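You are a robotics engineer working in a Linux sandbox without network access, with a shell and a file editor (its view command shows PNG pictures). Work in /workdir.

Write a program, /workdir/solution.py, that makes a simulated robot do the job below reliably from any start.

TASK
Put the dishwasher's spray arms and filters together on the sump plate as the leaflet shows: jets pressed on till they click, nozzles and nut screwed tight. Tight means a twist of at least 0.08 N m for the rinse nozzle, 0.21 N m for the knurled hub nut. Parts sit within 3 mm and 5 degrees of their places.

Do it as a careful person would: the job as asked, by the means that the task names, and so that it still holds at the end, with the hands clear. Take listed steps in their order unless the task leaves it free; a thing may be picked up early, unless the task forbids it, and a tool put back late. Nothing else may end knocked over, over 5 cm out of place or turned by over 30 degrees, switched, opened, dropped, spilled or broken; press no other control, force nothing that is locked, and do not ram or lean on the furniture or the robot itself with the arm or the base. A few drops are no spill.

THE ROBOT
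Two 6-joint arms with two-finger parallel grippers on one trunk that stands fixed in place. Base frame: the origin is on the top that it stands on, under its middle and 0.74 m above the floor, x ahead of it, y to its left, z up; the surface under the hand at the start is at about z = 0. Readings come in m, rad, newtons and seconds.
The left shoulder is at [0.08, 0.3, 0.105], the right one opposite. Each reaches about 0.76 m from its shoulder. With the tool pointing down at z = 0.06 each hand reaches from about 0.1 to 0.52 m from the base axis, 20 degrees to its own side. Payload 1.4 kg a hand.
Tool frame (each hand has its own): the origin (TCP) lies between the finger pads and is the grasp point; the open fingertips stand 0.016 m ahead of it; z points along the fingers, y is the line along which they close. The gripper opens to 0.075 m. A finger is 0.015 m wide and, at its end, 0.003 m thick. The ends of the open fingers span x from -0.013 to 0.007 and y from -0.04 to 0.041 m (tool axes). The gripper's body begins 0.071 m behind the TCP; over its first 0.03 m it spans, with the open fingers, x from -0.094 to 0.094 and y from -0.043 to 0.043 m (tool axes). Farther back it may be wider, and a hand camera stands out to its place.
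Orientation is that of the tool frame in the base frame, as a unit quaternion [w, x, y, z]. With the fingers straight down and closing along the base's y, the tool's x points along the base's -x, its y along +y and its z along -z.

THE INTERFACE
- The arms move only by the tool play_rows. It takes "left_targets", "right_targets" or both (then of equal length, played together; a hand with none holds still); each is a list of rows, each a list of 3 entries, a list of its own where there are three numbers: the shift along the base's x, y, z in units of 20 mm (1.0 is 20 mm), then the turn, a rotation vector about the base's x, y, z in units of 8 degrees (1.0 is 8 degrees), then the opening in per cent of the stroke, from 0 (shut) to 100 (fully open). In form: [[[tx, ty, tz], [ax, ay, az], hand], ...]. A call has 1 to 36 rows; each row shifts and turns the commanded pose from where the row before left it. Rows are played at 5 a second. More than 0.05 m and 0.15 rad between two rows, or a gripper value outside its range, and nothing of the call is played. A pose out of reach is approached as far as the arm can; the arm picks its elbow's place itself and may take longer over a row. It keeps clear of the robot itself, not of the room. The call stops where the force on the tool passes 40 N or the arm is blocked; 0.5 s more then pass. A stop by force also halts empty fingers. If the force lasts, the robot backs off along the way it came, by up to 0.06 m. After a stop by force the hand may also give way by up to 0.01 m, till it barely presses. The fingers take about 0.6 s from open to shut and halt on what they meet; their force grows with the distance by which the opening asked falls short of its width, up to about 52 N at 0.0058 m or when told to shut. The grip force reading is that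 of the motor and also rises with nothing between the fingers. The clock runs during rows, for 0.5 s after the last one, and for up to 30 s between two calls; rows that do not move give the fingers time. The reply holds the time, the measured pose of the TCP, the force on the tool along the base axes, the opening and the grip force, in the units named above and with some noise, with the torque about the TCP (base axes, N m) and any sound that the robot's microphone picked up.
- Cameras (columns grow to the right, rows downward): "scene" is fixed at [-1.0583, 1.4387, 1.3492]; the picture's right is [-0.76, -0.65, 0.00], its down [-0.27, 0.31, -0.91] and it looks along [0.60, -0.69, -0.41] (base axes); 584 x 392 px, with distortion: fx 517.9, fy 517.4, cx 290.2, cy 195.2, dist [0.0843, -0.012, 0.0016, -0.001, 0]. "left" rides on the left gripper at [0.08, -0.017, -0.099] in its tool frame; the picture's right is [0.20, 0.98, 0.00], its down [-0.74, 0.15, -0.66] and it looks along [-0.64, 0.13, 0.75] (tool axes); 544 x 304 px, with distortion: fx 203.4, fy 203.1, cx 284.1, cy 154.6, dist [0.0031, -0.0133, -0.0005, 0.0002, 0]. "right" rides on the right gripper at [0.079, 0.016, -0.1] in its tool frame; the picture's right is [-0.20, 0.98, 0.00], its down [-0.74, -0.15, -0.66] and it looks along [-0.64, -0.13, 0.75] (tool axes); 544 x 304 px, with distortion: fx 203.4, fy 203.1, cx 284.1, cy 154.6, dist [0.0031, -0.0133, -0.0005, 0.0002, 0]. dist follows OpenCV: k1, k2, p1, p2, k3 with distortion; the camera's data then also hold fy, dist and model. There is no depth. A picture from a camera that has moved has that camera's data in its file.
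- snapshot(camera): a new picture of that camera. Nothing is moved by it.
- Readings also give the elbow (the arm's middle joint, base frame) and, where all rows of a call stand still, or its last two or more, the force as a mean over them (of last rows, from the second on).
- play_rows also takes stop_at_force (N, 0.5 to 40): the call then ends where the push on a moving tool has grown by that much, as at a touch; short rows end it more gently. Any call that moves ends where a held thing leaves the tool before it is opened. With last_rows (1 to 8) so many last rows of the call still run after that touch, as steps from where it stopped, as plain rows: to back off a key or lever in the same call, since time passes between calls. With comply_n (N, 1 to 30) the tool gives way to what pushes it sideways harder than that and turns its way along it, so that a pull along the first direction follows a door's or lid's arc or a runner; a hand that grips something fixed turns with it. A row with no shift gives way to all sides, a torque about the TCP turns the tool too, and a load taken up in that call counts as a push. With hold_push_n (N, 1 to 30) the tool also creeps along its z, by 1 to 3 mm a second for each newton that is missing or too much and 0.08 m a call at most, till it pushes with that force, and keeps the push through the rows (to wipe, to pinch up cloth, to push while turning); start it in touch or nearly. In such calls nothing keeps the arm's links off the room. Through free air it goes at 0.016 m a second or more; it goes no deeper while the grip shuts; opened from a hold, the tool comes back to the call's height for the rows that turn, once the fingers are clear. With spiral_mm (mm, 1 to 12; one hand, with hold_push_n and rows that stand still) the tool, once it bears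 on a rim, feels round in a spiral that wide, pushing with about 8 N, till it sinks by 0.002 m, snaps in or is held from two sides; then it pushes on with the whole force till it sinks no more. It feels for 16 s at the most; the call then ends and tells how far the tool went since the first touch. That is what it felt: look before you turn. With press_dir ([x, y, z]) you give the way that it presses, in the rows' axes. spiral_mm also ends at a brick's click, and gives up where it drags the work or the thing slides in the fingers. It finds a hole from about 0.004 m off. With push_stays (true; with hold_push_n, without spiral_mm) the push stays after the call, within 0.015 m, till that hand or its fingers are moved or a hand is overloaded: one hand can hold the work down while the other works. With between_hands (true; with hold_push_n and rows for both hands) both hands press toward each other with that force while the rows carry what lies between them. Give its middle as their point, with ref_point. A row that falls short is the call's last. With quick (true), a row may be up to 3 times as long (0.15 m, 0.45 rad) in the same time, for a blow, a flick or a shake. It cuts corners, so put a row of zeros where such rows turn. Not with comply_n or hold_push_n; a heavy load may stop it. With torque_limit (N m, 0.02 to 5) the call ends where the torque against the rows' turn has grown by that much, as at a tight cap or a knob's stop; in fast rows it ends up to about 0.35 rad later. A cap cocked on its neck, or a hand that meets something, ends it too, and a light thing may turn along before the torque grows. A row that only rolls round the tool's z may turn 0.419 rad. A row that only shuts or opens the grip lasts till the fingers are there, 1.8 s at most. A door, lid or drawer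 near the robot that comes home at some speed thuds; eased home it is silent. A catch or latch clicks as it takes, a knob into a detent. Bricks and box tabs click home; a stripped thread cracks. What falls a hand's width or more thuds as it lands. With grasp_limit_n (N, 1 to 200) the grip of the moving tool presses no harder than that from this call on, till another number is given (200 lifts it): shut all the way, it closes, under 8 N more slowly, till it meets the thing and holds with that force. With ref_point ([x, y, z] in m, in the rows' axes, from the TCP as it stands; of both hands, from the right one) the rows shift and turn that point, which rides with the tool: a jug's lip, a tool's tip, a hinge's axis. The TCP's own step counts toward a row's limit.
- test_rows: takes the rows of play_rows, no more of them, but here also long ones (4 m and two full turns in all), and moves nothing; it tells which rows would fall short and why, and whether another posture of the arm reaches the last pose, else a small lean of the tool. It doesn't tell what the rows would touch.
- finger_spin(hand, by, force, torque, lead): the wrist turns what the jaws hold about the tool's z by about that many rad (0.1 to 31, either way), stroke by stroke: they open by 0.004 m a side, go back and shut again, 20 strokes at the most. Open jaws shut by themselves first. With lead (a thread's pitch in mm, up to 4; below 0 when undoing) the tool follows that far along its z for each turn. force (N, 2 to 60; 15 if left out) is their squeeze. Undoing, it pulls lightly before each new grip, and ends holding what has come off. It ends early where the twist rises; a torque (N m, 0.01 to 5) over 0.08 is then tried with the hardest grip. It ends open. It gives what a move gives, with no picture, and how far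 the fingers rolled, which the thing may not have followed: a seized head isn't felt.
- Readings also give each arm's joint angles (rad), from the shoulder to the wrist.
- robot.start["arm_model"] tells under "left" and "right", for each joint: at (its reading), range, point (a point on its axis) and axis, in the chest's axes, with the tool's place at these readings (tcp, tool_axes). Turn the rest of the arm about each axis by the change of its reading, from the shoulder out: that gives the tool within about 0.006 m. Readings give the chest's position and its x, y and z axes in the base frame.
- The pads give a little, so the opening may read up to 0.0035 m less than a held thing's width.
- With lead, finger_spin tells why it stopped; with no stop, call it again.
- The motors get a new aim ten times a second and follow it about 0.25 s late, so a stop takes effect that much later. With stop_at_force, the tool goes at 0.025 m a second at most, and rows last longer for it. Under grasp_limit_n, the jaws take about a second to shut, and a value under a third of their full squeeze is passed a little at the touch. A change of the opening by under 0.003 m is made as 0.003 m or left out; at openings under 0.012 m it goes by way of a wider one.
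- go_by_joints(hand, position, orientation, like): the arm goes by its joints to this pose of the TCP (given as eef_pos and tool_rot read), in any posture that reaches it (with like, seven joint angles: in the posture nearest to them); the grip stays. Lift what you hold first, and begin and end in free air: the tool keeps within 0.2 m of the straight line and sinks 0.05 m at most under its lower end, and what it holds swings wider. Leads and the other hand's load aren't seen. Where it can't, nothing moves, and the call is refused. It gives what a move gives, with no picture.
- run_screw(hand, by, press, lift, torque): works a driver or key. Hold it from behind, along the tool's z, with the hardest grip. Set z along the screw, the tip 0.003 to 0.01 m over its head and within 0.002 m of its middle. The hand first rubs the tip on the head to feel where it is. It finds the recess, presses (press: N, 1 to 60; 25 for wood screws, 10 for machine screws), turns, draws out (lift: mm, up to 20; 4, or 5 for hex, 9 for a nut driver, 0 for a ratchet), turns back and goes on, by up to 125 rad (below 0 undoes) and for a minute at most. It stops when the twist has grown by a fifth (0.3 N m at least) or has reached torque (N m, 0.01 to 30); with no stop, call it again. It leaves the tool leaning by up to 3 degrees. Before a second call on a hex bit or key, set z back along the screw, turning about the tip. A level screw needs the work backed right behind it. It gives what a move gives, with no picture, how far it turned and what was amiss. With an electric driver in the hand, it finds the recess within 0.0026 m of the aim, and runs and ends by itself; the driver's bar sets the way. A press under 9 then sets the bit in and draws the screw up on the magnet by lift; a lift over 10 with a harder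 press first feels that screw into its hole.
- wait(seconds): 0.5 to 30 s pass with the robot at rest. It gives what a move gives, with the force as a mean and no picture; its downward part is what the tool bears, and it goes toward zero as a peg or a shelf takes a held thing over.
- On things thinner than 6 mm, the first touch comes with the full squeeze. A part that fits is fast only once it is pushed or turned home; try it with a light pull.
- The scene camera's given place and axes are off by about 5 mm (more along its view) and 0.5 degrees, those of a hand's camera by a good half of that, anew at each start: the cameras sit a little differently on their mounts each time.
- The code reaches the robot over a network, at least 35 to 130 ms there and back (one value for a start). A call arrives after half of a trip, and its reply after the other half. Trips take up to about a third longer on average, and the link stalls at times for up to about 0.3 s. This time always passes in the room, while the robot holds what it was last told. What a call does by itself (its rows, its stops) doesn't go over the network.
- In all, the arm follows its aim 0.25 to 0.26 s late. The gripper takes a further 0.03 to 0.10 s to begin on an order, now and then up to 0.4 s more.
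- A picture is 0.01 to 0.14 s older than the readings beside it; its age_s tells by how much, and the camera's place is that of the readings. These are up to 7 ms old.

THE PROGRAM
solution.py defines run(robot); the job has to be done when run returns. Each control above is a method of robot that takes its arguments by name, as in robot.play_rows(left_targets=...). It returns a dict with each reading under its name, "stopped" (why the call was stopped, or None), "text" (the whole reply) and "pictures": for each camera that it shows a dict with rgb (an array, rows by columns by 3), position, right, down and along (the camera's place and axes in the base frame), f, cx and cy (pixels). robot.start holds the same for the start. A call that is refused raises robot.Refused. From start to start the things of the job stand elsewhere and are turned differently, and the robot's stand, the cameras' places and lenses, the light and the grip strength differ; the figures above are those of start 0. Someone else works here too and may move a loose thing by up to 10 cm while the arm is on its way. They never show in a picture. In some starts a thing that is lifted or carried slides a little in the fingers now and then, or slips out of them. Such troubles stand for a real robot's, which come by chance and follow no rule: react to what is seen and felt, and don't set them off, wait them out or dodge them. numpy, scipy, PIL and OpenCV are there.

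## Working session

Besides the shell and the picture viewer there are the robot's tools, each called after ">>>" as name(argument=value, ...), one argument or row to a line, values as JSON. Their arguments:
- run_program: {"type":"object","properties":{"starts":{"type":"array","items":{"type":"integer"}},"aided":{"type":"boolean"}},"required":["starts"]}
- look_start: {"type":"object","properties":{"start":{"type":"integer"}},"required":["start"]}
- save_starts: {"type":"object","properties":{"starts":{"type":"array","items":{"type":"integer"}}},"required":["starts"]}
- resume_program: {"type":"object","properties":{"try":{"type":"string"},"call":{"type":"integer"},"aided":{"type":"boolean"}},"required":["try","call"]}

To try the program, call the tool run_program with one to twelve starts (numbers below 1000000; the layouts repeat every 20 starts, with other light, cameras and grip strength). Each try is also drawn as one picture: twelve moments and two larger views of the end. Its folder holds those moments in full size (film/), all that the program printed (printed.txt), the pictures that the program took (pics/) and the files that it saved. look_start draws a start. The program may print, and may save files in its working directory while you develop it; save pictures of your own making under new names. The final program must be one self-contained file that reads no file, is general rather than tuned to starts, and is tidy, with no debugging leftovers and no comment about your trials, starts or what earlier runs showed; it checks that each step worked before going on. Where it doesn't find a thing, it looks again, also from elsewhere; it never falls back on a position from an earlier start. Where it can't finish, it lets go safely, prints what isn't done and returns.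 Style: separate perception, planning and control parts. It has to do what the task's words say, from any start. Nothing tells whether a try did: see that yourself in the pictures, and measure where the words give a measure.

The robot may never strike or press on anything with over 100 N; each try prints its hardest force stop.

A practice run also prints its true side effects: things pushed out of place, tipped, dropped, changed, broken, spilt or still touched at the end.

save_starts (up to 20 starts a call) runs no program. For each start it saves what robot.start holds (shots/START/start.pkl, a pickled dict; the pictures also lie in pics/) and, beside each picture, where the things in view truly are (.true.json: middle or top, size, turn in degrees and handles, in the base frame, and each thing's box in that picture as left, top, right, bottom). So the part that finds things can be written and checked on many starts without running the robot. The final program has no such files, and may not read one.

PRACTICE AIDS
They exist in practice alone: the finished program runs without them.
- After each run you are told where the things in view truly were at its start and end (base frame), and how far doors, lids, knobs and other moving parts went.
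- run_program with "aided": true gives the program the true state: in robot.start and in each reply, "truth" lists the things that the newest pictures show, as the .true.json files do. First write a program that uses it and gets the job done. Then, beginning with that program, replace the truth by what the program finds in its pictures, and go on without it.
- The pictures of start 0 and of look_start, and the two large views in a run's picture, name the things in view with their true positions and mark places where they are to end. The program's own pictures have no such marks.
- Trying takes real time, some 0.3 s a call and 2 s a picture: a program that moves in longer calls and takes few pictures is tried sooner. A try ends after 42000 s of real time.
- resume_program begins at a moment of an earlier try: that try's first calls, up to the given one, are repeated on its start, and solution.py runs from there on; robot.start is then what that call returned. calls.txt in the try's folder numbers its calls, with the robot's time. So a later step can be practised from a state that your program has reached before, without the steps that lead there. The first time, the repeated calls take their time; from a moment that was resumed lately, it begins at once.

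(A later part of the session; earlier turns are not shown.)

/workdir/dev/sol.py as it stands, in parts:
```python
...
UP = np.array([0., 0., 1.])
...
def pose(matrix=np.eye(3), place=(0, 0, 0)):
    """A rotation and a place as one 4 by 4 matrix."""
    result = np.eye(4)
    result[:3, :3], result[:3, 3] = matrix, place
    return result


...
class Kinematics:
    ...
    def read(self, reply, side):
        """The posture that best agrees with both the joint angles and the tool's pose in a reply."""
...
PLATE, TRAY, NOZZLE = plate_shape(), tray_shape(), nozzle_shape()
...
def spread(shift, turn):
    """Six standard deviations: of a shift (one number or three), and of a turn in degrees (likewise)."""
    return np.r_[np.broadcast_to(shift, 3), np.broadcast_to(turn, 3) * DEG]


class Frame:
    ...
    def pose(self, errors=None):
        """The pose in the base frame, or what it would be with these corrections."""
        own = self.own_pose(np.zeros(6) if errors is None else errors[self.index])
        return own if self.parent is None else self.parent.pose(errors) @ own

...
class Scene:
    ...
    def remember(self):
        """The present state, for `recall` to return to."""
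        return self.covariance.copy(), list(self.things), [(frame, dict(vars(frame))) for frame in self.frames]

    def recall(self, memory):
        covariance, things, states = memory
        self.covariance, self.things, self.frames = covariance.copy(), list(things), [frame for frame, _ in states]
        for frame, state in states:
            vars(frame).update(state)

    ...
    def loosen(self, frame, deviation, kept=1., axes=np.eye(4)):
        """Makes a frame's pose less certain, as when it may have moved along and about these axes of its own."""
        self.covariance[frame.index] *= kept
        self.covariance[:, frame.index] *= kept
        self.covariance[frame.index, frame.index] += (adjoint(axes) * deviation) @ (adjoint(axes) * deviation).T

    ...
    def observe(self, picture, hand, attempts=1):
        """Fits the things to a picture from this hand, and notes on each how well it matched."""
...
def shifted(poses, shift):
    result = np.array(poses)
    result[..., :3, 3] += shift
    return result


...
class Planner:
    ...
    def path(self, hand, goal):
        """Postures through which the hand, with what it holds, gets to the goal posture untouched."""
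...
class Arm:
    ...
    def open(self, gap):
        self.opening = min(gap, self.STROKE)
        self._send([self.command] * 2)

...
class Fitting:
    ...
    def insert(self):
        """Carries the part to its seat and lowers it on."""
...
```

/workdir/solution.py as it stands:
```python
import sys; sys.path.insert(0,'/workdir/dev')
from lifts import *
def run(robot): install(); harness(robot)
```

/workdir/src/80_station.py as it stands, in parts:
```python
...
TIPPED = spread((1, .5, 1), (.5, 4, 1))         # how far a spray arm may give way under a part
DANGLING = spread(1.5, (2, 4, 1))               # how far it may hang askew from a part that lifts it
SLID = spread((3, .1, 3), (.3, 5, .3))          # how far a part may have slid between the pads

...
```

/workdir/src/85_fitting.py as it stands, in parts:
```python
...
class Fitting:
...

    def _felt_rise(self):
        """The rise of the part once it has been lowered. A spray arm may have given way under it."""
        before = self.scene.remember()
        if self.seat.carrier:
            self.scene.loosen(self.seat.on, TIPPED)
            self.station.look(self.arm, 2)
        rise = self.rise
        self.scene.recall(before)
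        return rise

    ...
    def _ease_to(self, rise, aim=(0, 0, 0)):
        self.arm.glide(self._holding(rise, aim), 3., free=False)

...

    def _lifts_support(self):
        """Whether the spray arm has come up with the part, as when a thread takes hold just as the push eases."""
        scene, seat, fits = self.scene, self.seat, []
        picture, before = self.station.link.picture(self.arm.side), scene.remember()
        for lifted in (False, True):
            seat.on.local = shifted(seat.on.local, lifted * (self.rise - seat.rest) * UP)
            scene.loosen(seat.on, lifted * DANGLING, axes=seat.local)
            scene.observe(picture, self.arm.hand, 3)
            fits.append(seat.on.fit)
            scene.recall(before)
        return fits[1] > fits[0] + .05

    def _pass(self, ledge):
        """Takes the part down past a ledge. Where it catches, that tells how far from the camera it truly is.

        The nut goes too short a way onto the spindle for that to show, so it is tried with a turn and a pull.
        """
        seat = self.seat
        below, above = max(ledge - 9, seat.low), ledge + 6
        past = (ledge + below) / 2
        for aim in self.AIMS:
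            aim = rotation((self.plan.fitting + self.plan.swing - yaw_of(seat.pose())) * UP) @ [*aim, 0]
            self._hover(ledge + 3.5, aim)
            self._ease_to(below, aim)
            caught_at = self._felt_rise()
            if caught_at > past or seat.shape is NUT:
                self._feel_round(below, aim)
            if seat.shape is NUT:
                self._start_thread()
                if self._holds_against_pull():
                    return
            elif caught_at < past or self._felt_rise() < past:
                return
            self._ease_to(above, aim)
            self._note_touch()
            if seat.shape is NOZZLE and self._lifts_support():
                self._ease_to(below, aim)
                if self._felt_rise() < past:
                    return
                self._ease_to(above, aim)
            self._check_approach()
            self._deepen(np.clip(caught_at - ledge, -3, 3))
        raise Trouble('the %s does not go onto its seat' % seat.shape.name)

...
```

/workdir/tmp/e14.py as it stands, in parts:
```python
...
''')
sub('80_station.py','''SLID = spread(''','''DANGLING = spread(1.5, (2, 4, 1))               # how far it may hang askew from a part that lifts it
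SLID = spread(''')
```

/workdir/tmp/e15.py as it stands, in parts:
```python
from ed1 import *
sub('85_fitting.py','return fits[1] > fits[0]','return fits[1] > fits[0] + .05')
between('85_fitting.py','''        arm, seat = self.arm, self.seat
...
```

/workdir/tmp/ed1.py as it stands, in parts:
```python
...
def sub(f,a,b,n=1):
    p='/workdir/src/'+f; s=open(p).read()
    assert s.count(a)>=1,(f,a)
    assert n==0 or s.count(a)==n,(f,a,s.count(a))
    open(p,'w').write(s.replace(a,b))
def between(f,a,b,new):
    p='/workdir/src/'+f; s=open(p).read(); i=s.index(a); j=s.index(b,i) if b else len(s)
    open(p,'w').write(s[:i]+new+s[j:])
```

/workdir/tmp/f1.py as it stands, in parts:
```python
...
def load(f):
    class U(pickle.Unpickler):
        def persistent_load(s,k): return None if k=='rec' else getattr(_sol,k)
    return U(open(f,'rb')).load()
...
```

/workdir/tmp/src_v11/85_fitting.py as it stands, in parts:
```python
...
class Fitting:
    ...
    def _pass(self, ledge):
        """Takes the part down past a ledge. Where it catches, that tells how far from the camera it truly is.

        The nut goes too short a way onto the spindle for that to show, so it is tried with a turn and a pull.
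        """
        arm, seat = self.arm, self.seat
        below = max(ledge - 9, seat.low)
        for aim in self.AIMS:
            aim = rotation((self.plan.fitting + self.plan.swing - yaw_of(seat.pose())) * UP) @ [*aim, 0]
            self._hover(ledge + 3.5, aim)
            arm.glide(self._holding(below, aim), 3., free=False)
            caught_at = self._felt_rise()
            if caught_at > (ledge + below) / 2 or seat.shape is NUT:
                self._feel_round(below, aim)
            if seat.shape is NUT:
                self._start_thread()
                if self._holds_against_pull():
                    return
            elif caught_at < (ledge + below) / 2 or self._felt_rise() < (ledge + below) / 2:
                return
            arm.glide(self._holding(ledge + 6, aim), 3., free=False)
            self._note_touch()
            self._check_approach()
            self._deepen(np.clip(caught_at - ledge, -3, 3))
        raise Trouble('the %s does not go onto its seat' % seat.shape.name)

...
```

```bash
cd /workdir/tmp; cat > i6.py <<'EOF'
import sys; sys.path.insert(0,'/workdir/dev')
from dbg import *
import dbg,glob,sol
class U(pickle.Unpickler):
    def persistent_load(s,k): return None if k=='rec' else getattr(sol,k)
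for fn in sorted(sum((glob.glob('/workdir/runs/%s*/lift_*.pkl'%r) for r in sys.argv[1:]),[])):
    f,pic,T=U(open(fn,'rb')).load(); scene,seat=f.scene,f.seat; before=scene.remember(); out=[]
    rest=seat.pose()[2,3]; r0=f.rise
    for lift,dev in ((0,spread((1,1,6),(2,3,1))),(3,spread((1,1,5),(2,3,1))),(0,spread((.5,.5,8),(1,3,1)))):
        o=[]
        for k in range(4):
            seat.on.local=shifted(seat.on.local,lift*UP); scene.loosen(seat.on,dev,axes=seat.local)
            scene.observe(pic,f.arm.hand,3)
            o.append('%4.1f'%(seat.pose()[2,3]-rest)); fit=seat.on.fit; scene.recall(before)
        out.append(' '.join(o)+' (%.2f)'%fit)
    print(fn[18:],'x=%4d'%seat.local[0,3],'rise %4.1f'%r0,' | '.join(out),[(t['foot_top_z'],t['tilt']) for t in T],flush=True)
EOF
python3 i6.py 057
```

```text
start186/lift_221.pkl x= -58 rise 13.6  1.4  1.6  0.3  0.8 (0.40) |  0.8  1.2  1.0  1.0 (0.40) |  1.3  0.7  0.6  1.2 (0.39) [([0.106, 0.128], 0)]
start186/lift_236.pkl x= -58 rise  9.1  5.3  4.3  4.7  4.6 (0.45) |  5.3  4.4  4.4  5.1 (0.46) |  4.3  4.5  4.3  4.3 (0.45) [([0.109, 0.134], 1)]
start186/lift_354.pkl x= 106 rise  5.8  2.6  2.2  2.4  2.4 (0.52) |  2.5  2.7  2.4  2.5 (0.52) |  2.4  2.7  2.5  2.7 (0.53) [([0.105, 0.13], 1)]
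start186/lift_389.pkl x=-106 rise 13.0 -0.3 -0.2 -0.3 -0.2 (0.38) | -0.2 -0.2 -0.2 -0.1 (0.38) |  0.0  0.0  0.1  0.0 (0.39) [([0.106, 0.128], 0)]
start186/lift_400.pkl x=-106 rise  7.2  4.5  4.4  4.5  4.5 (0.41) |  4.6  4.5  4.4  4.5 (0.41) |  4.4  4.4  4.3  4.4 (0.41) [([0.105, 0.134], 2)]
start186/lift_438.pkl x=  58 rise 15.6  0.2  0.5  0.4  0.5 (0.56) |  0.3  0.5  0.4  0.4 (0.57) |  0.3  0.3  0.4  0.3 (0.55) [([0.106, 0.128], 0)]
start186/lift_456.pkl x=  58 rise  9.1  6.5  6.3  6.0  6.5 (0.54) |  6.6  6.6  6.8  6.6 (0.54) |  6.4  6.4  6.5  5.2 (0.52) [([0.097, 0.139], 6)]
start191/lift_201.pkl x= -58 rise 15.9  0.6 -0.3  0.5  0.5 (0.37) |  0.6  0.6  0.5  0.5 (0.37) |  0.6  0.7  0.7 -1.6 (0.33) [([0.106, 0.128], 0)]
start191/lift_214.pkl x= -58 rise 12.6  9.1  7.6  8.4  9.0 (0.50) |  7.5  8.9  8.1  8.1 (0.48) |  8.3  7.6  8.0  8.3 (0.47) [([0.112, 0.138], 1)]
start191/lift_343.pkl x= 106 rise 15.7  0.0  0.1  1.6 -0.1 (0.49) |  0.2  0.3  0.2  0.0 (0.49) | -0.0 -0.0 -0.2  2.1 (0.46) [([0.106, 0.128], 0)]
start191/lift_359.pkl x= 106 rise  8.5  5.0  3.8  4.4  3.8 (0.55) |  4.6  4.6  4.6  4.5 (0.50) |  3.9  4.0  4.4  4.9 (0.51) [([0.11, 0.134], 1)]
start191/lift_387.pkl x=-106 rise 14.8  0.4  0.4  0.5  0.4 (0.46) |  0.6  0.0  0.6  0.6 (0.46) |  0.6  0.5  0.6  0.7 (0.45) [([0.106, 0.128], 0)]
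start191/lift_425.pkl x=  58 rise 14.4  0.1  0.0 -0.4 -0.3 (0.55) |  0.3  0.4 -0.2 -0.0 (0.55) | -0.0 -0.1 -1.0 -1.0 (0.54) [([0.106, 0.128], 0)]
start191/lift_443.pkl x=  58 rise  8.2  5.2  5.1  4.7  4.7 (0.59) |  5.5  5.9  5.5  5.2 (0.59) |  5.3  5.5  5.0  5.2 (0.57) [([0.11, 0.135], 1)]
```

```bash
cd /workdir/tmp; cat > e16.py <<'EOF'
from ed1 import *
between('85_fitting.py','    def _lifts_support(self):','    def _pass(self, ledge):','')
sub('85_fitting.py','''    def _felt_rise(self):
        """The rise of the part once it has been lowered. A spray arm may have given way under it."""''','''    def _felt_rise(self, give=TIPPED):
        """The rise of the part once it has touched its seat. A spray arm may have moved with it, by so much."""''')
sub('85_fitting.py','self.scene.loosen(self.seat.on, TIPPED)','self.scene.loosen(self.seat.on, give)')
sub('85_fitting.py','''            if seat.shape is NOZZLE and self._lifts_support():
                self._ease_to(below, aim)
                if self._felt_rise() < past:
                    return
                self._ease_to(above, aim)
''','''            if seat.shape is NOZZLE and self._felt_rise(LIFTED) < ledge + 1:
                self._ease_to(below, aim)
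                return
''')
sub('85_fitting.py','''        The nut goes too short a way onto the spindle for that to show, so it is tried with a turn and a pull.
''','''        The nut goes too short a way onto the spindle for that to show, so it is tried with a turn and a pull.
        A nozzle that takes the rinse arm up with it has found its thread after all.
''')
sub('85_fitting.py','''        below, above = max(ledge - 9, seat.low), ledge + 6
''','''        below = max(ledge - 9, seat.low)
''')
sub('85_fitting.py','self._ease_to(above, aim)','self._ease_to(ledge + 6, aim)')
sub('80_station.py','''DANGLING = spread(1.5, (2, 4, 1))               # how far it may hang askew from a part that lifts it
''','''LIFTED = spread((1, 1, 6), (2, 3, 1))           # how far a part may have taken a spray arm up with it
''')
EOF
python3 e16.py; cd ..; python3 build.py; awk 'length>120' src/*; sed -n '/def _felt_rise/,/def press/p' src/85_fitting.py; cd tmp; cat > i6.py <<'EOF'
import sys; sys.path.insert(0,'/workdir/dev')
from dbg import *
import dbg,glob,sol
class U(pickle.Unpickler):
    def persistent_load(s,k): return None if k=='rec' else getattr(sol,k)
for fn in sorted(sum((glob.glob('/workdir/runs/%s*/lift_*.pkl'%r) for r in sys.argv[1:]),[])):
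    f,pic,T=U(open(fn,'rb')).load(); f.station.link.picture=lambda side:pic
    print(fn[18:],'x=%4d'%f.seat.local[0,3],'rise %4.1f'%f.rise,' '.join('%4.1f'%f._felt_rise(LIFTED) for k in range(8)),[(t['foot_top_z'],t['tilt']) for t in T],flush=True)
EOF
python3 i6.py 057
```

```text
    def _felt_rise(self, give=TIPPED):
        """The rise of the part once it has touched its seat. A spray arm may have moved with it, by so much."""
        before = self.scene.remember()
        if self.seat.carrier:
            self.scene.loosen(self.seat.on, give)
            self.station.look(self.arm, 2)
        rise = self.rise
        self.scene.recall(before)
        return rise

    def _feel_round(self, rise, aim):
        angles = np.linspace(0, 4 * np.pi, 21)[1:]
        circle = np.minimum(angles / 3, 2.2)[:, None] * np.c_[np.cos(angles), np.sin(angles), 0 * angles]
        self.arm.follow([self._holding(rise, aim + step) for step in [*circle, circle[-1] / 2, np.zeros(3)]])

    def _hover(self, rise, aim):
        self.arm.glide(self._holding(rise, aim), 4.)
        for _ in range(1 + (self.part.shape is NOZZLE)):
            self.station.look(self.arm)
            self.arm.settle(self._holding(rise, aim), tries=5)

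    def _ease_to(self, rise, aim=(0, 0, 0)):
        self.arm.glide(self._holding(rise, aim), 3., free=False)

    def _start_thread(self):
        """Gives the part a short turn, so that its thread takes hold."""
        turns = np.linspace(0, -Thread.START, 7)[1:]
        self.arm.follow([turned(self._holding(self.seat.low), self.part.place, turn * UP) for turn in turns])
        self.seat.turned = Thread.START

    def _holds_against_pull(self):
        self.arm.relax()
        start = self.arm.tool
        self.arm.glide(shifted(start, 7 * UP), 3., free=False)
        holds = (self.arm.tool - start)[2, 3] < 3.5
        if holds:
            self.arm.glide(start, 3., free=False)
        return holds

    def _pass(self, ledge):
        """Takes the part down past a ledge. Where it catches, that tells how far from the camera it truly is.

        The nut goes too short a way onto the spindle for that to show, so it is tried with a turn and a pull.
        A nozzle that takes the rinse arm up with it has found its thread after all.
        """
        seat = self.seat
        below = max(ledge - 9, seat.low)
        past = (ledge + below) / 2
        for aim in self.AIMS:
            aim = rotation((self.plan.fitting + self.plan.swing - yaw_of(seat.pose())) * UP) @ [*aim, 0]
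            self._hover(ledge + 3.5, aim)
            self._ease_to(below, aim)
            caught_at = self._felt_rise()
            if caught_at > past or seat.shape is NUT:
                self._feel_round(below, aim)
            if seat.shape is NUT:
                self._start_thread()
                if self._holds_against_pull():
                    return
            elif caught_at < past or self._felt_rise() < past:
                return
            self._ease_to(ledge + 6, aim)
            self._note_touch()
            if seat.shape is NOZZLE and self._felt_rise(LIFTED) < ledge + 1:
                self._ease_to(below, aim)
                return
            self._check_approach()
            self._deepen(np.clip(caught_at - ledge, -3, 3))
        raise Trouble('the %s does not go onto its seat' % seat.shape.name)

    def insert(self):
        """Carries the part to its seat and lowers it on."""
        seat = self.seat
        self.arm.lift(28)
        self.station.go(self.arm, self._holding(seat.entry + 12))
        self._check_approach()
        for ledge in seat.ledges:
            self._pass(ledge)
        if seat.shape is NOZZLE:
            self._start_thread()
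        elif seat.ledges[-1] - 9 > seat.low:
            self._ease_to(seat.low)
            if self.rise > max(seat.low, 0) + 6:
                raise Trouble('the %s jams on its way down' % seat.shape.name)
        seat.part, seat.fastened = self.part, not seat.rest

    def press(self):
start186/lift_221.pkl x= -58 rise 13.6 14.0 12.8 12.7 14.3 13.1 14.1 13.2 13.3 [([0.106, 0.128], 0)]
start186/lift_236.pkl x= -58 rise  9.1  4.7  4.7  4.7  4.7  4.6  4.8  4.2  4.7 [([0.109, 0.134], 1)]
start186/lift_354.pkl x= 106 rise  5.8  2.5  2.4  2.5  2.4  2.5  2.5  2.5  2.4 [([0.105, 0.13], 1)]
start186/lift_389.pkl x=-106 rise 13.0 13.8 13.7 13.8 13.8 13.8 13.5 13.7 13.8 [([0.106, 0.128], 0)]
start186/lift_400.pkl x=-106 rise  7.2  2.9  2.9  2.8  3.0  2.9  2.9  3.0  3.0 [([0.105, 0.134], 2)]
start186/lift_438.pkl x=  58 rise 15.6 15.2 15.2 15.2 15.3 15.1 15.2 15.1 15.1 [([0.106, 0.128], 0)]
start186/lift_456.pkl x=  58 rise  9.1  8.0  1.9  2.3  5.8  1.8  1.9  1.9  1.7 [([0.097, 0.139], 6)]
start191/lift_201.pkl x= -58 rise 15.9 15.7 15.7 15.7 15.9 15.7 15.8 15.7 15.7 [([0.106, 0.128], 0)]
start191/lift_214.pkl x= -58 rise 12.6  3.6  3.9  4.6  4.2  4.2  5.8  3.6  4.7 [([0.112, 0.138], 1)]
start191/lift_343.pkl x= 106 rise 15.7 15.1 15.1 15.1 15.1 15.2 13.6 13.3 15.2 [([0.106, 0.128], 0)]
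start191/lift_359.pkl x= 106 rise  8.5  3.7  2.8  3.7  3.7  3.1  3.7  2.9  3.7 [([0.11, 0.134], 1)]
start191/lift_387.pkl x=-106 rise 14.8 14.7 14.8 14.8 14.8 14.4 14.8 14.8 14.9 [([0.106, 0.128], 0)]
start191/lift_425.pkl x=  58 rise 14.4 13.9 14.0 11.7 14.0 14.1 14.6 14.2 14.8 [([0.106, 0.128], 0)]
start191/lift_443.pkl x=  58 rise  8.2  2.9  2.3  2.6  3.1  3.0  2.8  3.2  2.6 [([0.11, 0.135], 1)]
```

```bash
cd /workdir/tmp; python3 - <<'EOF'
from ed1 import *
sub('85_fitting.py','self._felt_rise(LIFTED) < ledge + 1:','self._felt_rise(LIFTED) < ledge + 2:')
EOF
cd ..; python3 build.py; python3 build.py final; python3 -c "import ast;ast.parse(open('solution.py').read())"; awk 'length>120' solution.py | wc -l; grep -c DANGLING solution.py; cp solution.py tmp/final_v12.py; rm -rf tmp/src_v12; cp -r src tmp/src_v12
```

```text
0
0
```

>>> run_program(
  starts=[193,194,196,197,198],
)

```text
start 193: the program ran to its end; ended at 2115 s after 1267 calls; force stops 0; side effects: none; picture: runs/058_start193/film.png
truly, at the start (base frame, m): sump plate middle [0.331, -0.035, 0.07], turned -90.0 degrees; filter cup middle [0.45, 0.345, 0.025], turned -90.0 degrees; filter cup middle [0.445, -0.335, 0.025], turned -90.0 degrees; overflow pipe middle [0.445, -0.402, 0.051], turned -90.0 degrees; bearing bush middle [0.388, 0.368, 0.01], turned -90.0 degrees; wash arm middle [0.35, 0.228, 0.017], turned 0.0 degrees; spacer sleeve middle [0.388, 0.308, 0.016], turned -90.0 degrees; rinse arm middle [0.35, -0.265, 0.015], turned 0.0 degrees; top collar middle [0.352, -0.352, 0.008], turned 150.0 degrees; knurled hub nut middle [0.36, -0.404, 0.012], turned -90.0 degrees; wash jet middle [0.242, 0.37, 0.013], turned -90.0 degrees; wash jet middle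 [0.242, 0.315, 0.013], turned -90.0 degrees; wash jet middle [0.288, 0.37, 0.013], turned -90.0 degrees; wash jet middle [0.288, 0.315, 0.013], turned -90.0 degrees; wash jet middle [0.334, 0.37, 0.013], turned -90.0 degrees; wash jet middle [0.334, 0.315, 0.013], turned -90.0 degrees
truly, at the end (base frame, m): sump plate middle [0.331, -0.035, 0.07], turned -90.0 degrees; filter cup middle [0.295, -0.107, 0.029], turned -147.0 degrees; filter cup middle [0.294, 0.036, 0.029], turned -29.0 degrees; overflow pipe middle [0.389, -0.167, 0.055], turned -50.0 degrees; wash arm middle [0.331, -0.036, 0.077], turned -90.0 degrees; spacer sleeve middle [0.331, -0.036, 0.094], turned -148.0 degrees; rinse arm middle [0.332, -0.035, 0.117], turned 34.0 degrees; top collar middle [0.331, -0.035, 0.125], turned -150.0 degrees; knurled hub nut middle [0.331, -0.035, 0.137], turned -19.0 degrees; wash jet middle [0.331, 0.009, 0.09], turned -173.0 degrees; wash jet middle [0.331, 0.042, 0.09], turned -171.0 degrees; wash jet middle [0.331, -0.147, 0.09], turned -171.0 degrees; wash jet middle [0.331, 0.075, 0.09], turned -140.0 degrees; wash jet middle [0.331, -0.081, 0.09], turned -175.0 degrees; wash jet middle [0.331, -0.114, 0.09], turned -163.0 degrees; rinse nozzle middle [0.38, -0.003, 0.128], turned 30.0 degrees
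Trying again, because the wash arm is not where it was.
The rinse nozzle is tight at 0.19 N m.
The rinse nozzle is tight at 0.34 N m.
The rinse nozzle is tight at 0.21 N m.
The rinse nozzle is tight at 0.25 N m.
The knurled hub nut is tight at 0.38 N m.
Everything is fitted.

start 194: the program ran to its end; ended at 2127 s after 1264 calls; force stops 0; side effects: none; picture: runs/058_start194/film.png
truly, at the start (base frame, m): sump plate middle [0.32, -0.02, 0.07], turned -90.0 degrees; filter cup middle [0.45, 0.345, 0.025], turned -90.0 degrees; filter cup middle [0.445, -0.335, 0.025], turned -90.0 degrees; overflow pipe middle [0.445, -0.402, 0.051], turned -90.0 degrees; bearing bush middle [0.388, 0.368, 0.01], turned -90.0 degrees; wash arm middle [0.35, 0.228, 0.017], turned 0.0 degrees; spacer sleeve middle [0.388, 0.308, 0.016], turned -90.0 degrees; rinse arm middle [0.35, -0.265, 0.015], turned 0.0 degrees; top collar middle [0.38, -0.349, 0.008], turned -45.0 degrees; knurled hub nut middle [0.36, -0.404, 0.012], turned -90.0 degrees; wash jet middle [0.242, 0.37, 0.013], turned -90.0 degrees; wash jet middle [0.242, 0.315, 0.013], turned -90.0 degrees; wash jet middle [0.288, 0.37, 0.013], turned -90.0 degrees; wash jet middle [0.288, 0.315, 0.013], turned -90.0 degrees; wash jet middle [0.334, 0.37, 0.013], turned -90.0 degrees; wash jet middle [0.334, 0.315, 0.013], turned -90.0 degrees
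truly, at the end (base frame, m): sump plate middle [0.32, -0.02, 0.07], turned -90.0 degrees; filter cup middle [0.284, 0.053, 0.029], turned -102.0 degrees; filter cup middle [0.284, -0.092, 0.029], turned -89.0 degrees; overflow pipe middle [0.377, -0.152, 0.055], turned -51.0 degrees; wash arm middle [0.321, -0.02, 0.077], turned -90.0 degrees; spacer sleeve middle [0.32, -0.02, 0.094], turned -129.0 degrees; rinse arm middle [0.321, -0.02, 0.117], turned 35.0 degrees; top collar middle [0.32, -0.019, 0.125], turned 13.0 degrees; knurled hub nut middle [0.32, -0.02, 0.137], turned -9.0 degrees; wash jet middle [0.321, 0.025, 0.09], turned 174.0 degrees; wash jet middle [0.321, 0.091, 0.09], turned -170.0 degrees; wash jet middle [0.32, -0.131, 0.09], turned -169.0 degrees; wash jet middle [0.321, 0.058, 0.09], turned -139.0 degrees; wash jet middle [0.32, -0.098, 0.09], turned -165.0 degrees; wash jet middle [0.321, -0.065, 0.09], turned -134.0 degrees; rinse nozzle middle [0.368, 0.014, 0.128], turned 32.0 degrees
The rinse nozzle is tight at 0.20 N m.
The rinse nozzle is tight at 0.29 N m.
The rinse nozzle is tight at 0.20 N m.
The rinse nozzle is tight at 0.20 N m.
The knurled hub nut is tight at 0.38 N m.
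Everything is fitted.

start 196: the program ran to its end; ended at 2075 s after 1268 calls; force stops 0; side effects: none; picture: runs/058_start196/film.png
truly, at the start (base frame, m): sump plate middle [0.335, -0.026, 0.07], turned -85.0 degrees; filter cup middle [0.45, 0.345, 0.025], turned -90.0 degrees; filter cup middle [0.445, -0.335, 0.025], turned -90.0 degrees; overflow pipe middle [0.445, -0.402, 0.051], turned -90.0 degrees; bearing bush middle [0.388, 0.368, 0.01], turned -90.0 degrees; wash arm middle [0.35, 0.228, 0.017], turned 0.0 degrees; spacer sleeve middle [0.388, 0.308, 0.016], turned -90.0 degrees; rinse arm middle [0.353, -0.246, 0.015], turned -179.0 degrees; top collar middle [0.349, -0.318, 0.008], turned 12.0 degrees; knurled hub nut middle [0.36, -0.404, 0.012], turned -90.0 degrees; wash jet middle [0.242, 0.37, 0.013], turned -90.0 degrees; wash jet middle [0.242, 0.315, 0.013], turned -90.0 degrees; wash jet middle [0.288, 0.37, 0.013], turned -90.0 degrees; wash jet middle [0.288, 0.315, 0.013], turned -90.0 degrees; wash jet middle [0.334, 0.37, 0.013], turned -90.0 degrees; wash jet middle [0.334, 0.315, 0.013], turned -90.0 degrees
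truly, at the end (base frame, m): sump plate middle [0.335, -0.026, 0.07], turned -85.0 degrees; filter cup middle [0.306, -0.1, 0.029], turned -158.0 degrees; filter cup middle [0.293, 0.042, 0.029], turned -39.0 degrees; overflow pipe middle [0.402, -0.152, 0.055], turned -61.0 degrees; wash arm middle [0.335, -0.026, 0.077], turned -85.0 degrees; spacer sleeve middle [0.335, -0.026, 0.094], turned -157.0 degrees; rinse arm middle [0.336, -0.026, 0.117], turned -140.0 degrees; top collar middle [0.335, -0.026, 0.125], turned 61.0 degrees; knurled hub nut middle [0.335, -0.026, 0.137], turned -20.0 degrees; wash jet middle [0.325, 0.085, 0.09], turned -171.0 degrees; wash jet middle [0.331, 0.019, 0.09], turned -139.0 degrees; wash jet middle [0.328, 0.052, 0.09], turned -128.0 degrees; rinse nozzle middle [0.38, 0.011, 0.128], turned 33.0 degrees; rinse nozzle middle [0.417, 0.042, 0.128], turned 32.0 degrees; rinse nozzle middle [0.254, -0.094, 0.128], turned 27.0 degrees; rinse parts tray middle [0.35, -0.33, 0.009], turned -90.0 degrees
The rinse nozzle is tight at 0.19 N m.
The rinse nozzle is tight at 0.26 N m.
The rinse nozzle is tight at 0.20 N m.
The rinse nozzle is tight at 0.22 N m.
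The knurled hub nut is tight at 0.39 N m.
Everything is fitted.

start 197: the program ran to its end; ended at 2049 s after 1255 calls; force stops 0; side effects: none; picture: runs/058_start197/film.png
truly, at the start (base frame, m): sump plate middle [0.337, -0.11, 0.07], turned -89.0 degrees; filter cup middle [0.453, 0.251, 0.025], turned -90.0 degrees; filter cup middle [0.445, -0.429, 0.025], turned -90.0 degrees; overflow pipe middle [0.445, -0.496, 0.051], turned -90.0 degrees; bearing bush middle [0.391, 0.274, 0.01], turned -90.0 degrees; wash arm middle [0.352, 0.135, 0.017], turned 0.0 degrees; spacer sleeve middle [0.391, 0.214, 0.016], turned -90.0 degrees; rinse arm middle [0.35, -0.358, 0.015], turned 0.0 degrees; top collar middle [0.36, -0.435, 0.008], turned -90.0 degrees; knurled hub nut middle [0.36, -0.497, 0.012], turned -90.0 degrees; wash jet middle [0.245, 0.277, 0.013], turned -90.0 degrees; wash jet middle [0.244, 0.222, 0.013], turned -90.0 degrees; wash jet middle [0.291, 0.277, 0.013], turned -90.0 degrees; wash jet middle [0.29, 0.222, 0.013], turned -90.0 degrees; wash jet middle [0.337, 0.277, 0.013], turned -90.0 degrees; wash jet middle [0.361, 0.178, 0.013], turned -60.0 degrees
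truly, at the end (base frame, m): sump plate middle [0.337, -0.11, 0.07], turned -89.0 degrees; filter cup middle [0.303, -0.183, 0.029], turned -128.0 degrees; filter cup middle [0.3, -0.038, 0.029], turned -27.0 degrees; overflow pipe middle [0.396, -0.241, 0.055], turned -64.0 degrees; wash arm middle [0.337, -0.11, 0.077], turned -89.0 degrees; spacer sleeve middle [0.337, -0.11, 0.094], turned -131.0 degrees; rinse arm middle [0.337, -0.109, 0.117], turned 36.0 degrees; top collar middle [0.337, -0.11, 0.125], turned -31.0 degrees; knurled hub nut middle [0.337, -0.11, 0.137], turned -19.0 degrees; wash jet middle [0.336, -0.032, 0.09], turned -152.0 degrees; wash jet middle [0.336, 0.001, 0.09], turned -119.0 degrees; wash jet middle [0.336, -0.065, 0.09], turned -152.0 degrees; wash jet middle [0.338, -0.188, 0.09], turned -154.0 degrees; wash jet middle [0.337, -0.155, 0.09], turned -148.0 degrees; wash jet middle [0.338, -0.221, 0.09], turned -118.0 degrees; rinse nozzle middle [0.29, -0.143, 0.128], turned 20.0 degrees
The rinse nozzle is tight at 0.22 N m.
The rinse nozzle is tight at 0.36 N m.
The rinse nozzle is tight at 0.26 N m.
The rinse nozzle is tight at 0.20 N m.
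The knurled hub nut is tight at 0.43 N m.
Everything is fitted.

start 198: the program ran to its end; ended at 2014 s after 1253 calls; force stops 0; side effects: none; picture: runs/058_start198/film.png
truly, at the start (base frame, m): sump plate middle [0.333, -0.023, 0.07], turned -91.0 degrees; filter cup middle [0.45, 0.345, 0.025], turned -90.0 degrees; filter cup middle [0.445, -0.335, 0.025], turned -90.0 degrees; overflow pipe middle [0.445, -0.402, 0.051], turned -90.0 degrees; bearing bush middle [0.388, 0.368, 0.01], turned -90.0 degrees; wash arm middle [0.35, 0.228, 0.017], turned 0.0 degrees; spacer sleeve middle [0.388, 0.308, 0.016], turned -90.0 degrees; rinse arm middle [0.35, -0.265, 0.015], turned 0.0 degrees; top collar middle [0.381, -0.35, 0.008], turned -177.0 degrees; knurled hub nut middle [0.36, -0.404, 0.012], turned -90.0 degrees; wash jet middle [0.242, 0.37, 0.013], turned -90.0 degrees; wash jet middle [0.242, 0.315, 0.013], turned -90.0 degrees; wash jet middle [0.288, 0.37, 0.013], turned -90.0 degrees; wash jet middle [0.288, 0.315, 0.013], turned -90.0 degrees; wash jet middle [0.334, 0.37, 0.013], turned -90.0 degrees; wash jet middle [0.374, 0.272, 0.013], turned -179.0 degrees
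truly, at the end (base frame, m): sump plate middle [0.333, -0.023, 0.07], turned -91.0 degrees; filter cup middle [0.299, 0.049, 0.029], turned -103.0 degrees; filter cup middle [0.296, -0.096, 0.029], turned -90.0 degrees; overflow pipe middle [0.389, -0.156, 0.055], turned -52.0 degrees; wash arm middle [0.333, -0.024, 0.077], turned -90.0 degrees; spacer sleeve middle [0.333, -0.023, 0.094], turned -134.0 degrees; rinse arm middle [0.333, -0.023, 0.117], turned 34.0 degrees; top collar middle [0.333, -0.023, 0.125], turned -118.0 degrees; knurled hub nut middle [0.333, -0.023, 0.137], turned -7.0 degrees; wash jet middle [0.333, 0.054, 0.09], turned -173.0 degrees; wash jet middle [0.333, 0.087, 0.09], turned 159.0 degrees; wash jet middle [0.333, 0.021, 0.09], turned -138.0 degrees; wash jet middle [0.333, -0.135, 0.09], turned -134.0 degrees; wash jet middle [0.333, -0.102, 0.09], turned -165.0 degrees; wash jet middle [0.333, -0.069, 0.09], turned 140.0 degrees; rinse nozzle middle [0.381, 0.01, 0.128], turned 31.0 degrees
Trying again, because the wash jet is not where it was.
The rinse nozzle is tight at 0.21 N m.
The rinse nozzle is tight at 0.25 N m.
The rinse nozzle is tight at 0.23 N m.
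The rinse nozzle is tight at 0.21 N m.
The knurled hub nut is tight at 0.41 N m.
Everything is fitted.
```

```bash
cd /workdir; cmp solution.py tmp/final_v12.py && echo "solution.py = v12"; diff -r src tmp/src_v12 && echo "src = v12"; for s in 193 198; do echo $s; ls runs/058_start$s/pics | grep png | sort -n | awk -F_ '$1>130 && $1<520' | sed 's/_left.png/L/;s/_right.png/R/' | tr '\n' ' '; echo; done
cd tmp; cat > ends.py <<'EOF'
import sys,cv2,glob,numpy as np,os
ims=[]
for run in sys.argv[1:]:
    for side in ('left','right'):
        f=sorted(glob.glob('/workdir/runs/%s/pics/*_%s.png'%(run,side)),key=lambda p:int(os.path.basename(p).split('_')[0]))[-2 if side=='left' else -1]
        im=cv2.imread(f)[::-1,::-1].copy(); cv2.putText(im,run[9:]+' '+os.path.basename(f)[:-4],(5,20),0,.6,(0,0,255),2); ims.append(im)
c=4 if len(ims)>6 else 2
while len(ims)%c: ims.append(ims[0]*0)
cv2.imwrite('/workdir/tmp/g.png',np.vstack([np.hstack(ims[i:i+c]) for i in range(0,len(ims),c)]))
EOF
python3 ends.py 058_start193 058_start194 058_start196 058_start197 058_start198
```

```text
solution.py = v12
src = v12
193
132R 134R 146R 150L 152L 159L 162L 164L 173L 185L 188L 195L 197L 199L 201L 205L 207L 211L 214L 216L 225L 237L 240L 242L 247L 251L 253L 260L 264L 267L 269L 273L 287L 290L 293L 297L 300L 302L 306L 308L 313L 316L 318L 321L 334L 338L 340L 345L 348L 350L 357L 362L 366R 368R 371R 386R 390L 392L 395L 399L 401L 408L 412L 416R 418R 421R 435R 439L 441L 445L 449L 451L 458L 462L 466R 468R 472R 485R 489L 491L 494L 497L 499L 507L 511L 515R 517R 
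198
138R 143L 145L 150L 154L 156L 159L 171L 175L 177L 180L 183L 186L 193L 204L 207L 214L 216L 218L 220L 224L 226L 231L 234L 237L 242L 246L 249L 251L 255L 268L 271L 273L 277L 280L 282L 285L 289L 292L 295L 300L 312L 316L 318L 321L 324L 326L 333L 338L 341L 343L 349L 361L 365L 367L 372L 375L 377L 381L 385L 390R 392R 396R 410R 414L 416L 420L 423L 425L 433L 437L 441R 443R 451R 463R 467L 469L 477L 482L 485L 487L 494L 498L 503R 505R 512R 
```

View /workdir/tmp/g.png

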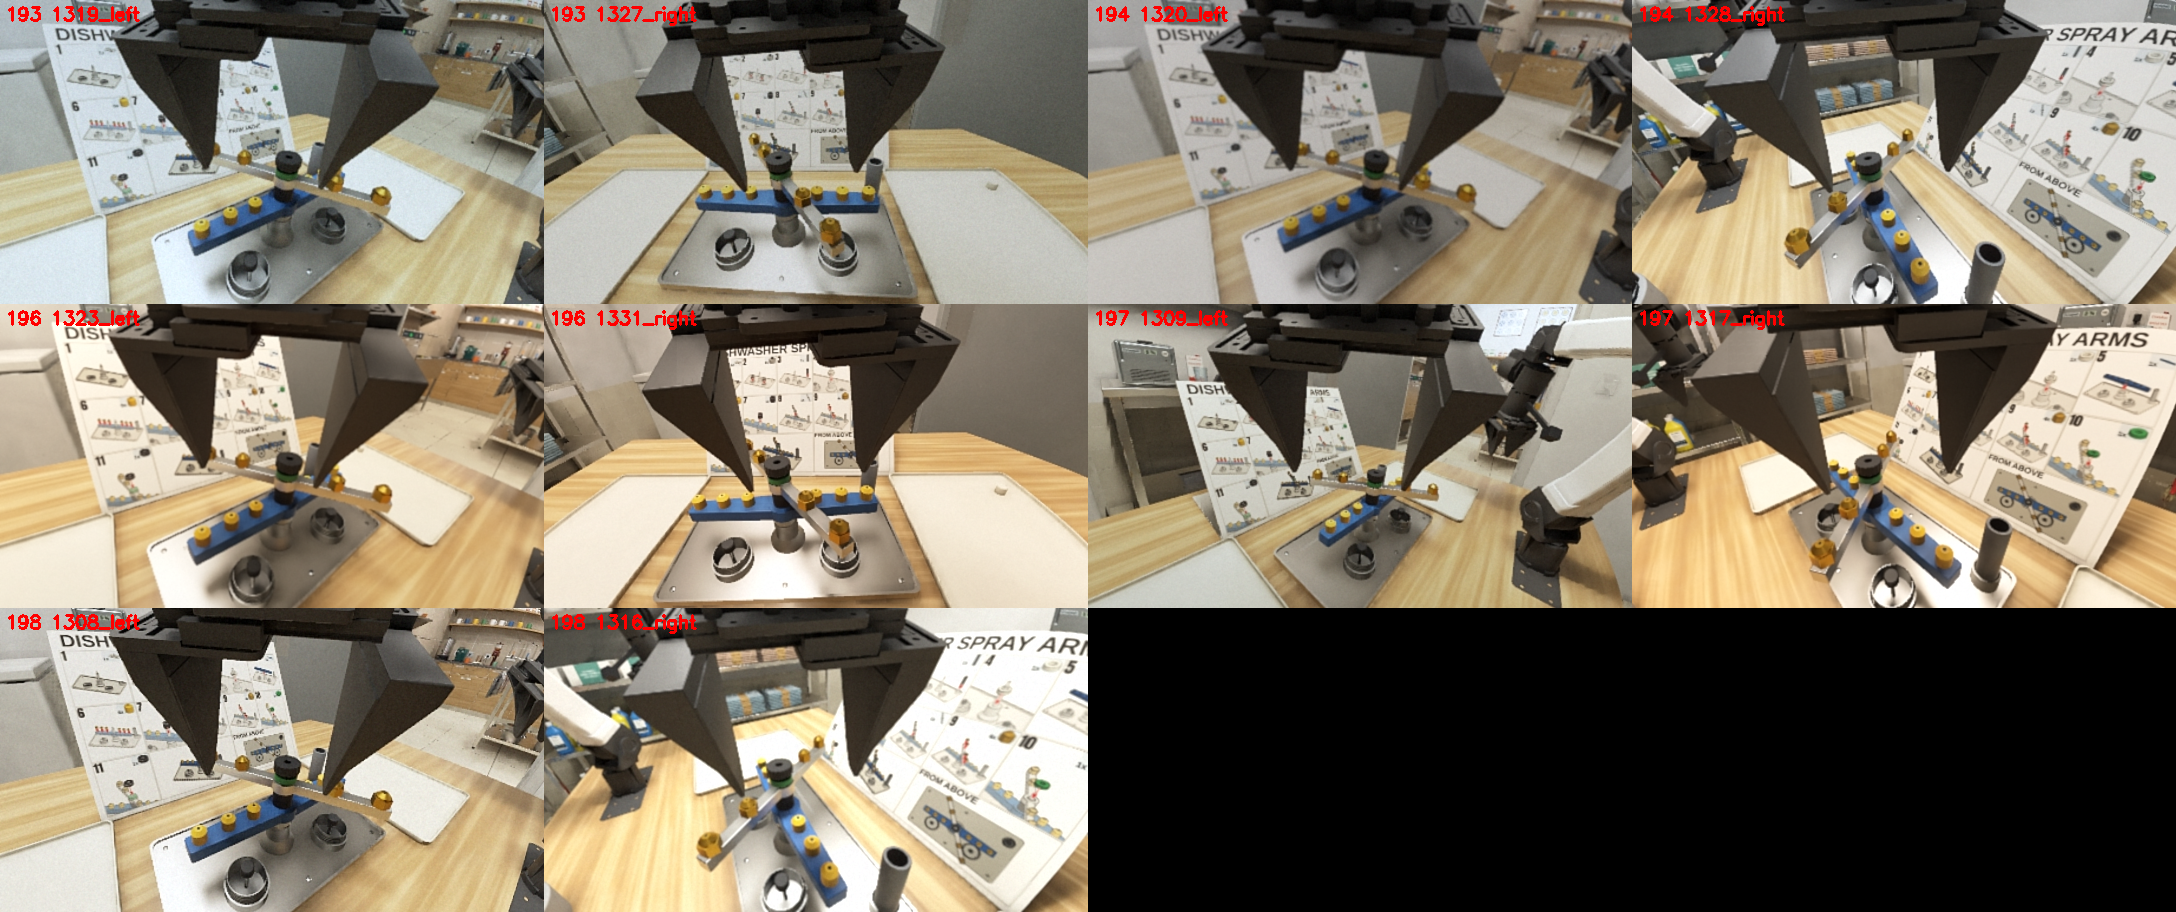

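```bash
cd /workdir && cmp solution.py tmp/final_v12.py && echo same && wc -l solution.py && ls && df -h . | tail -1
```

```text
same
2508 solution.py
build.py
dev
pics
runs
shots
solution.py
src
start0
tmp
/dev/vda        252G   13G   70G  15% /
```

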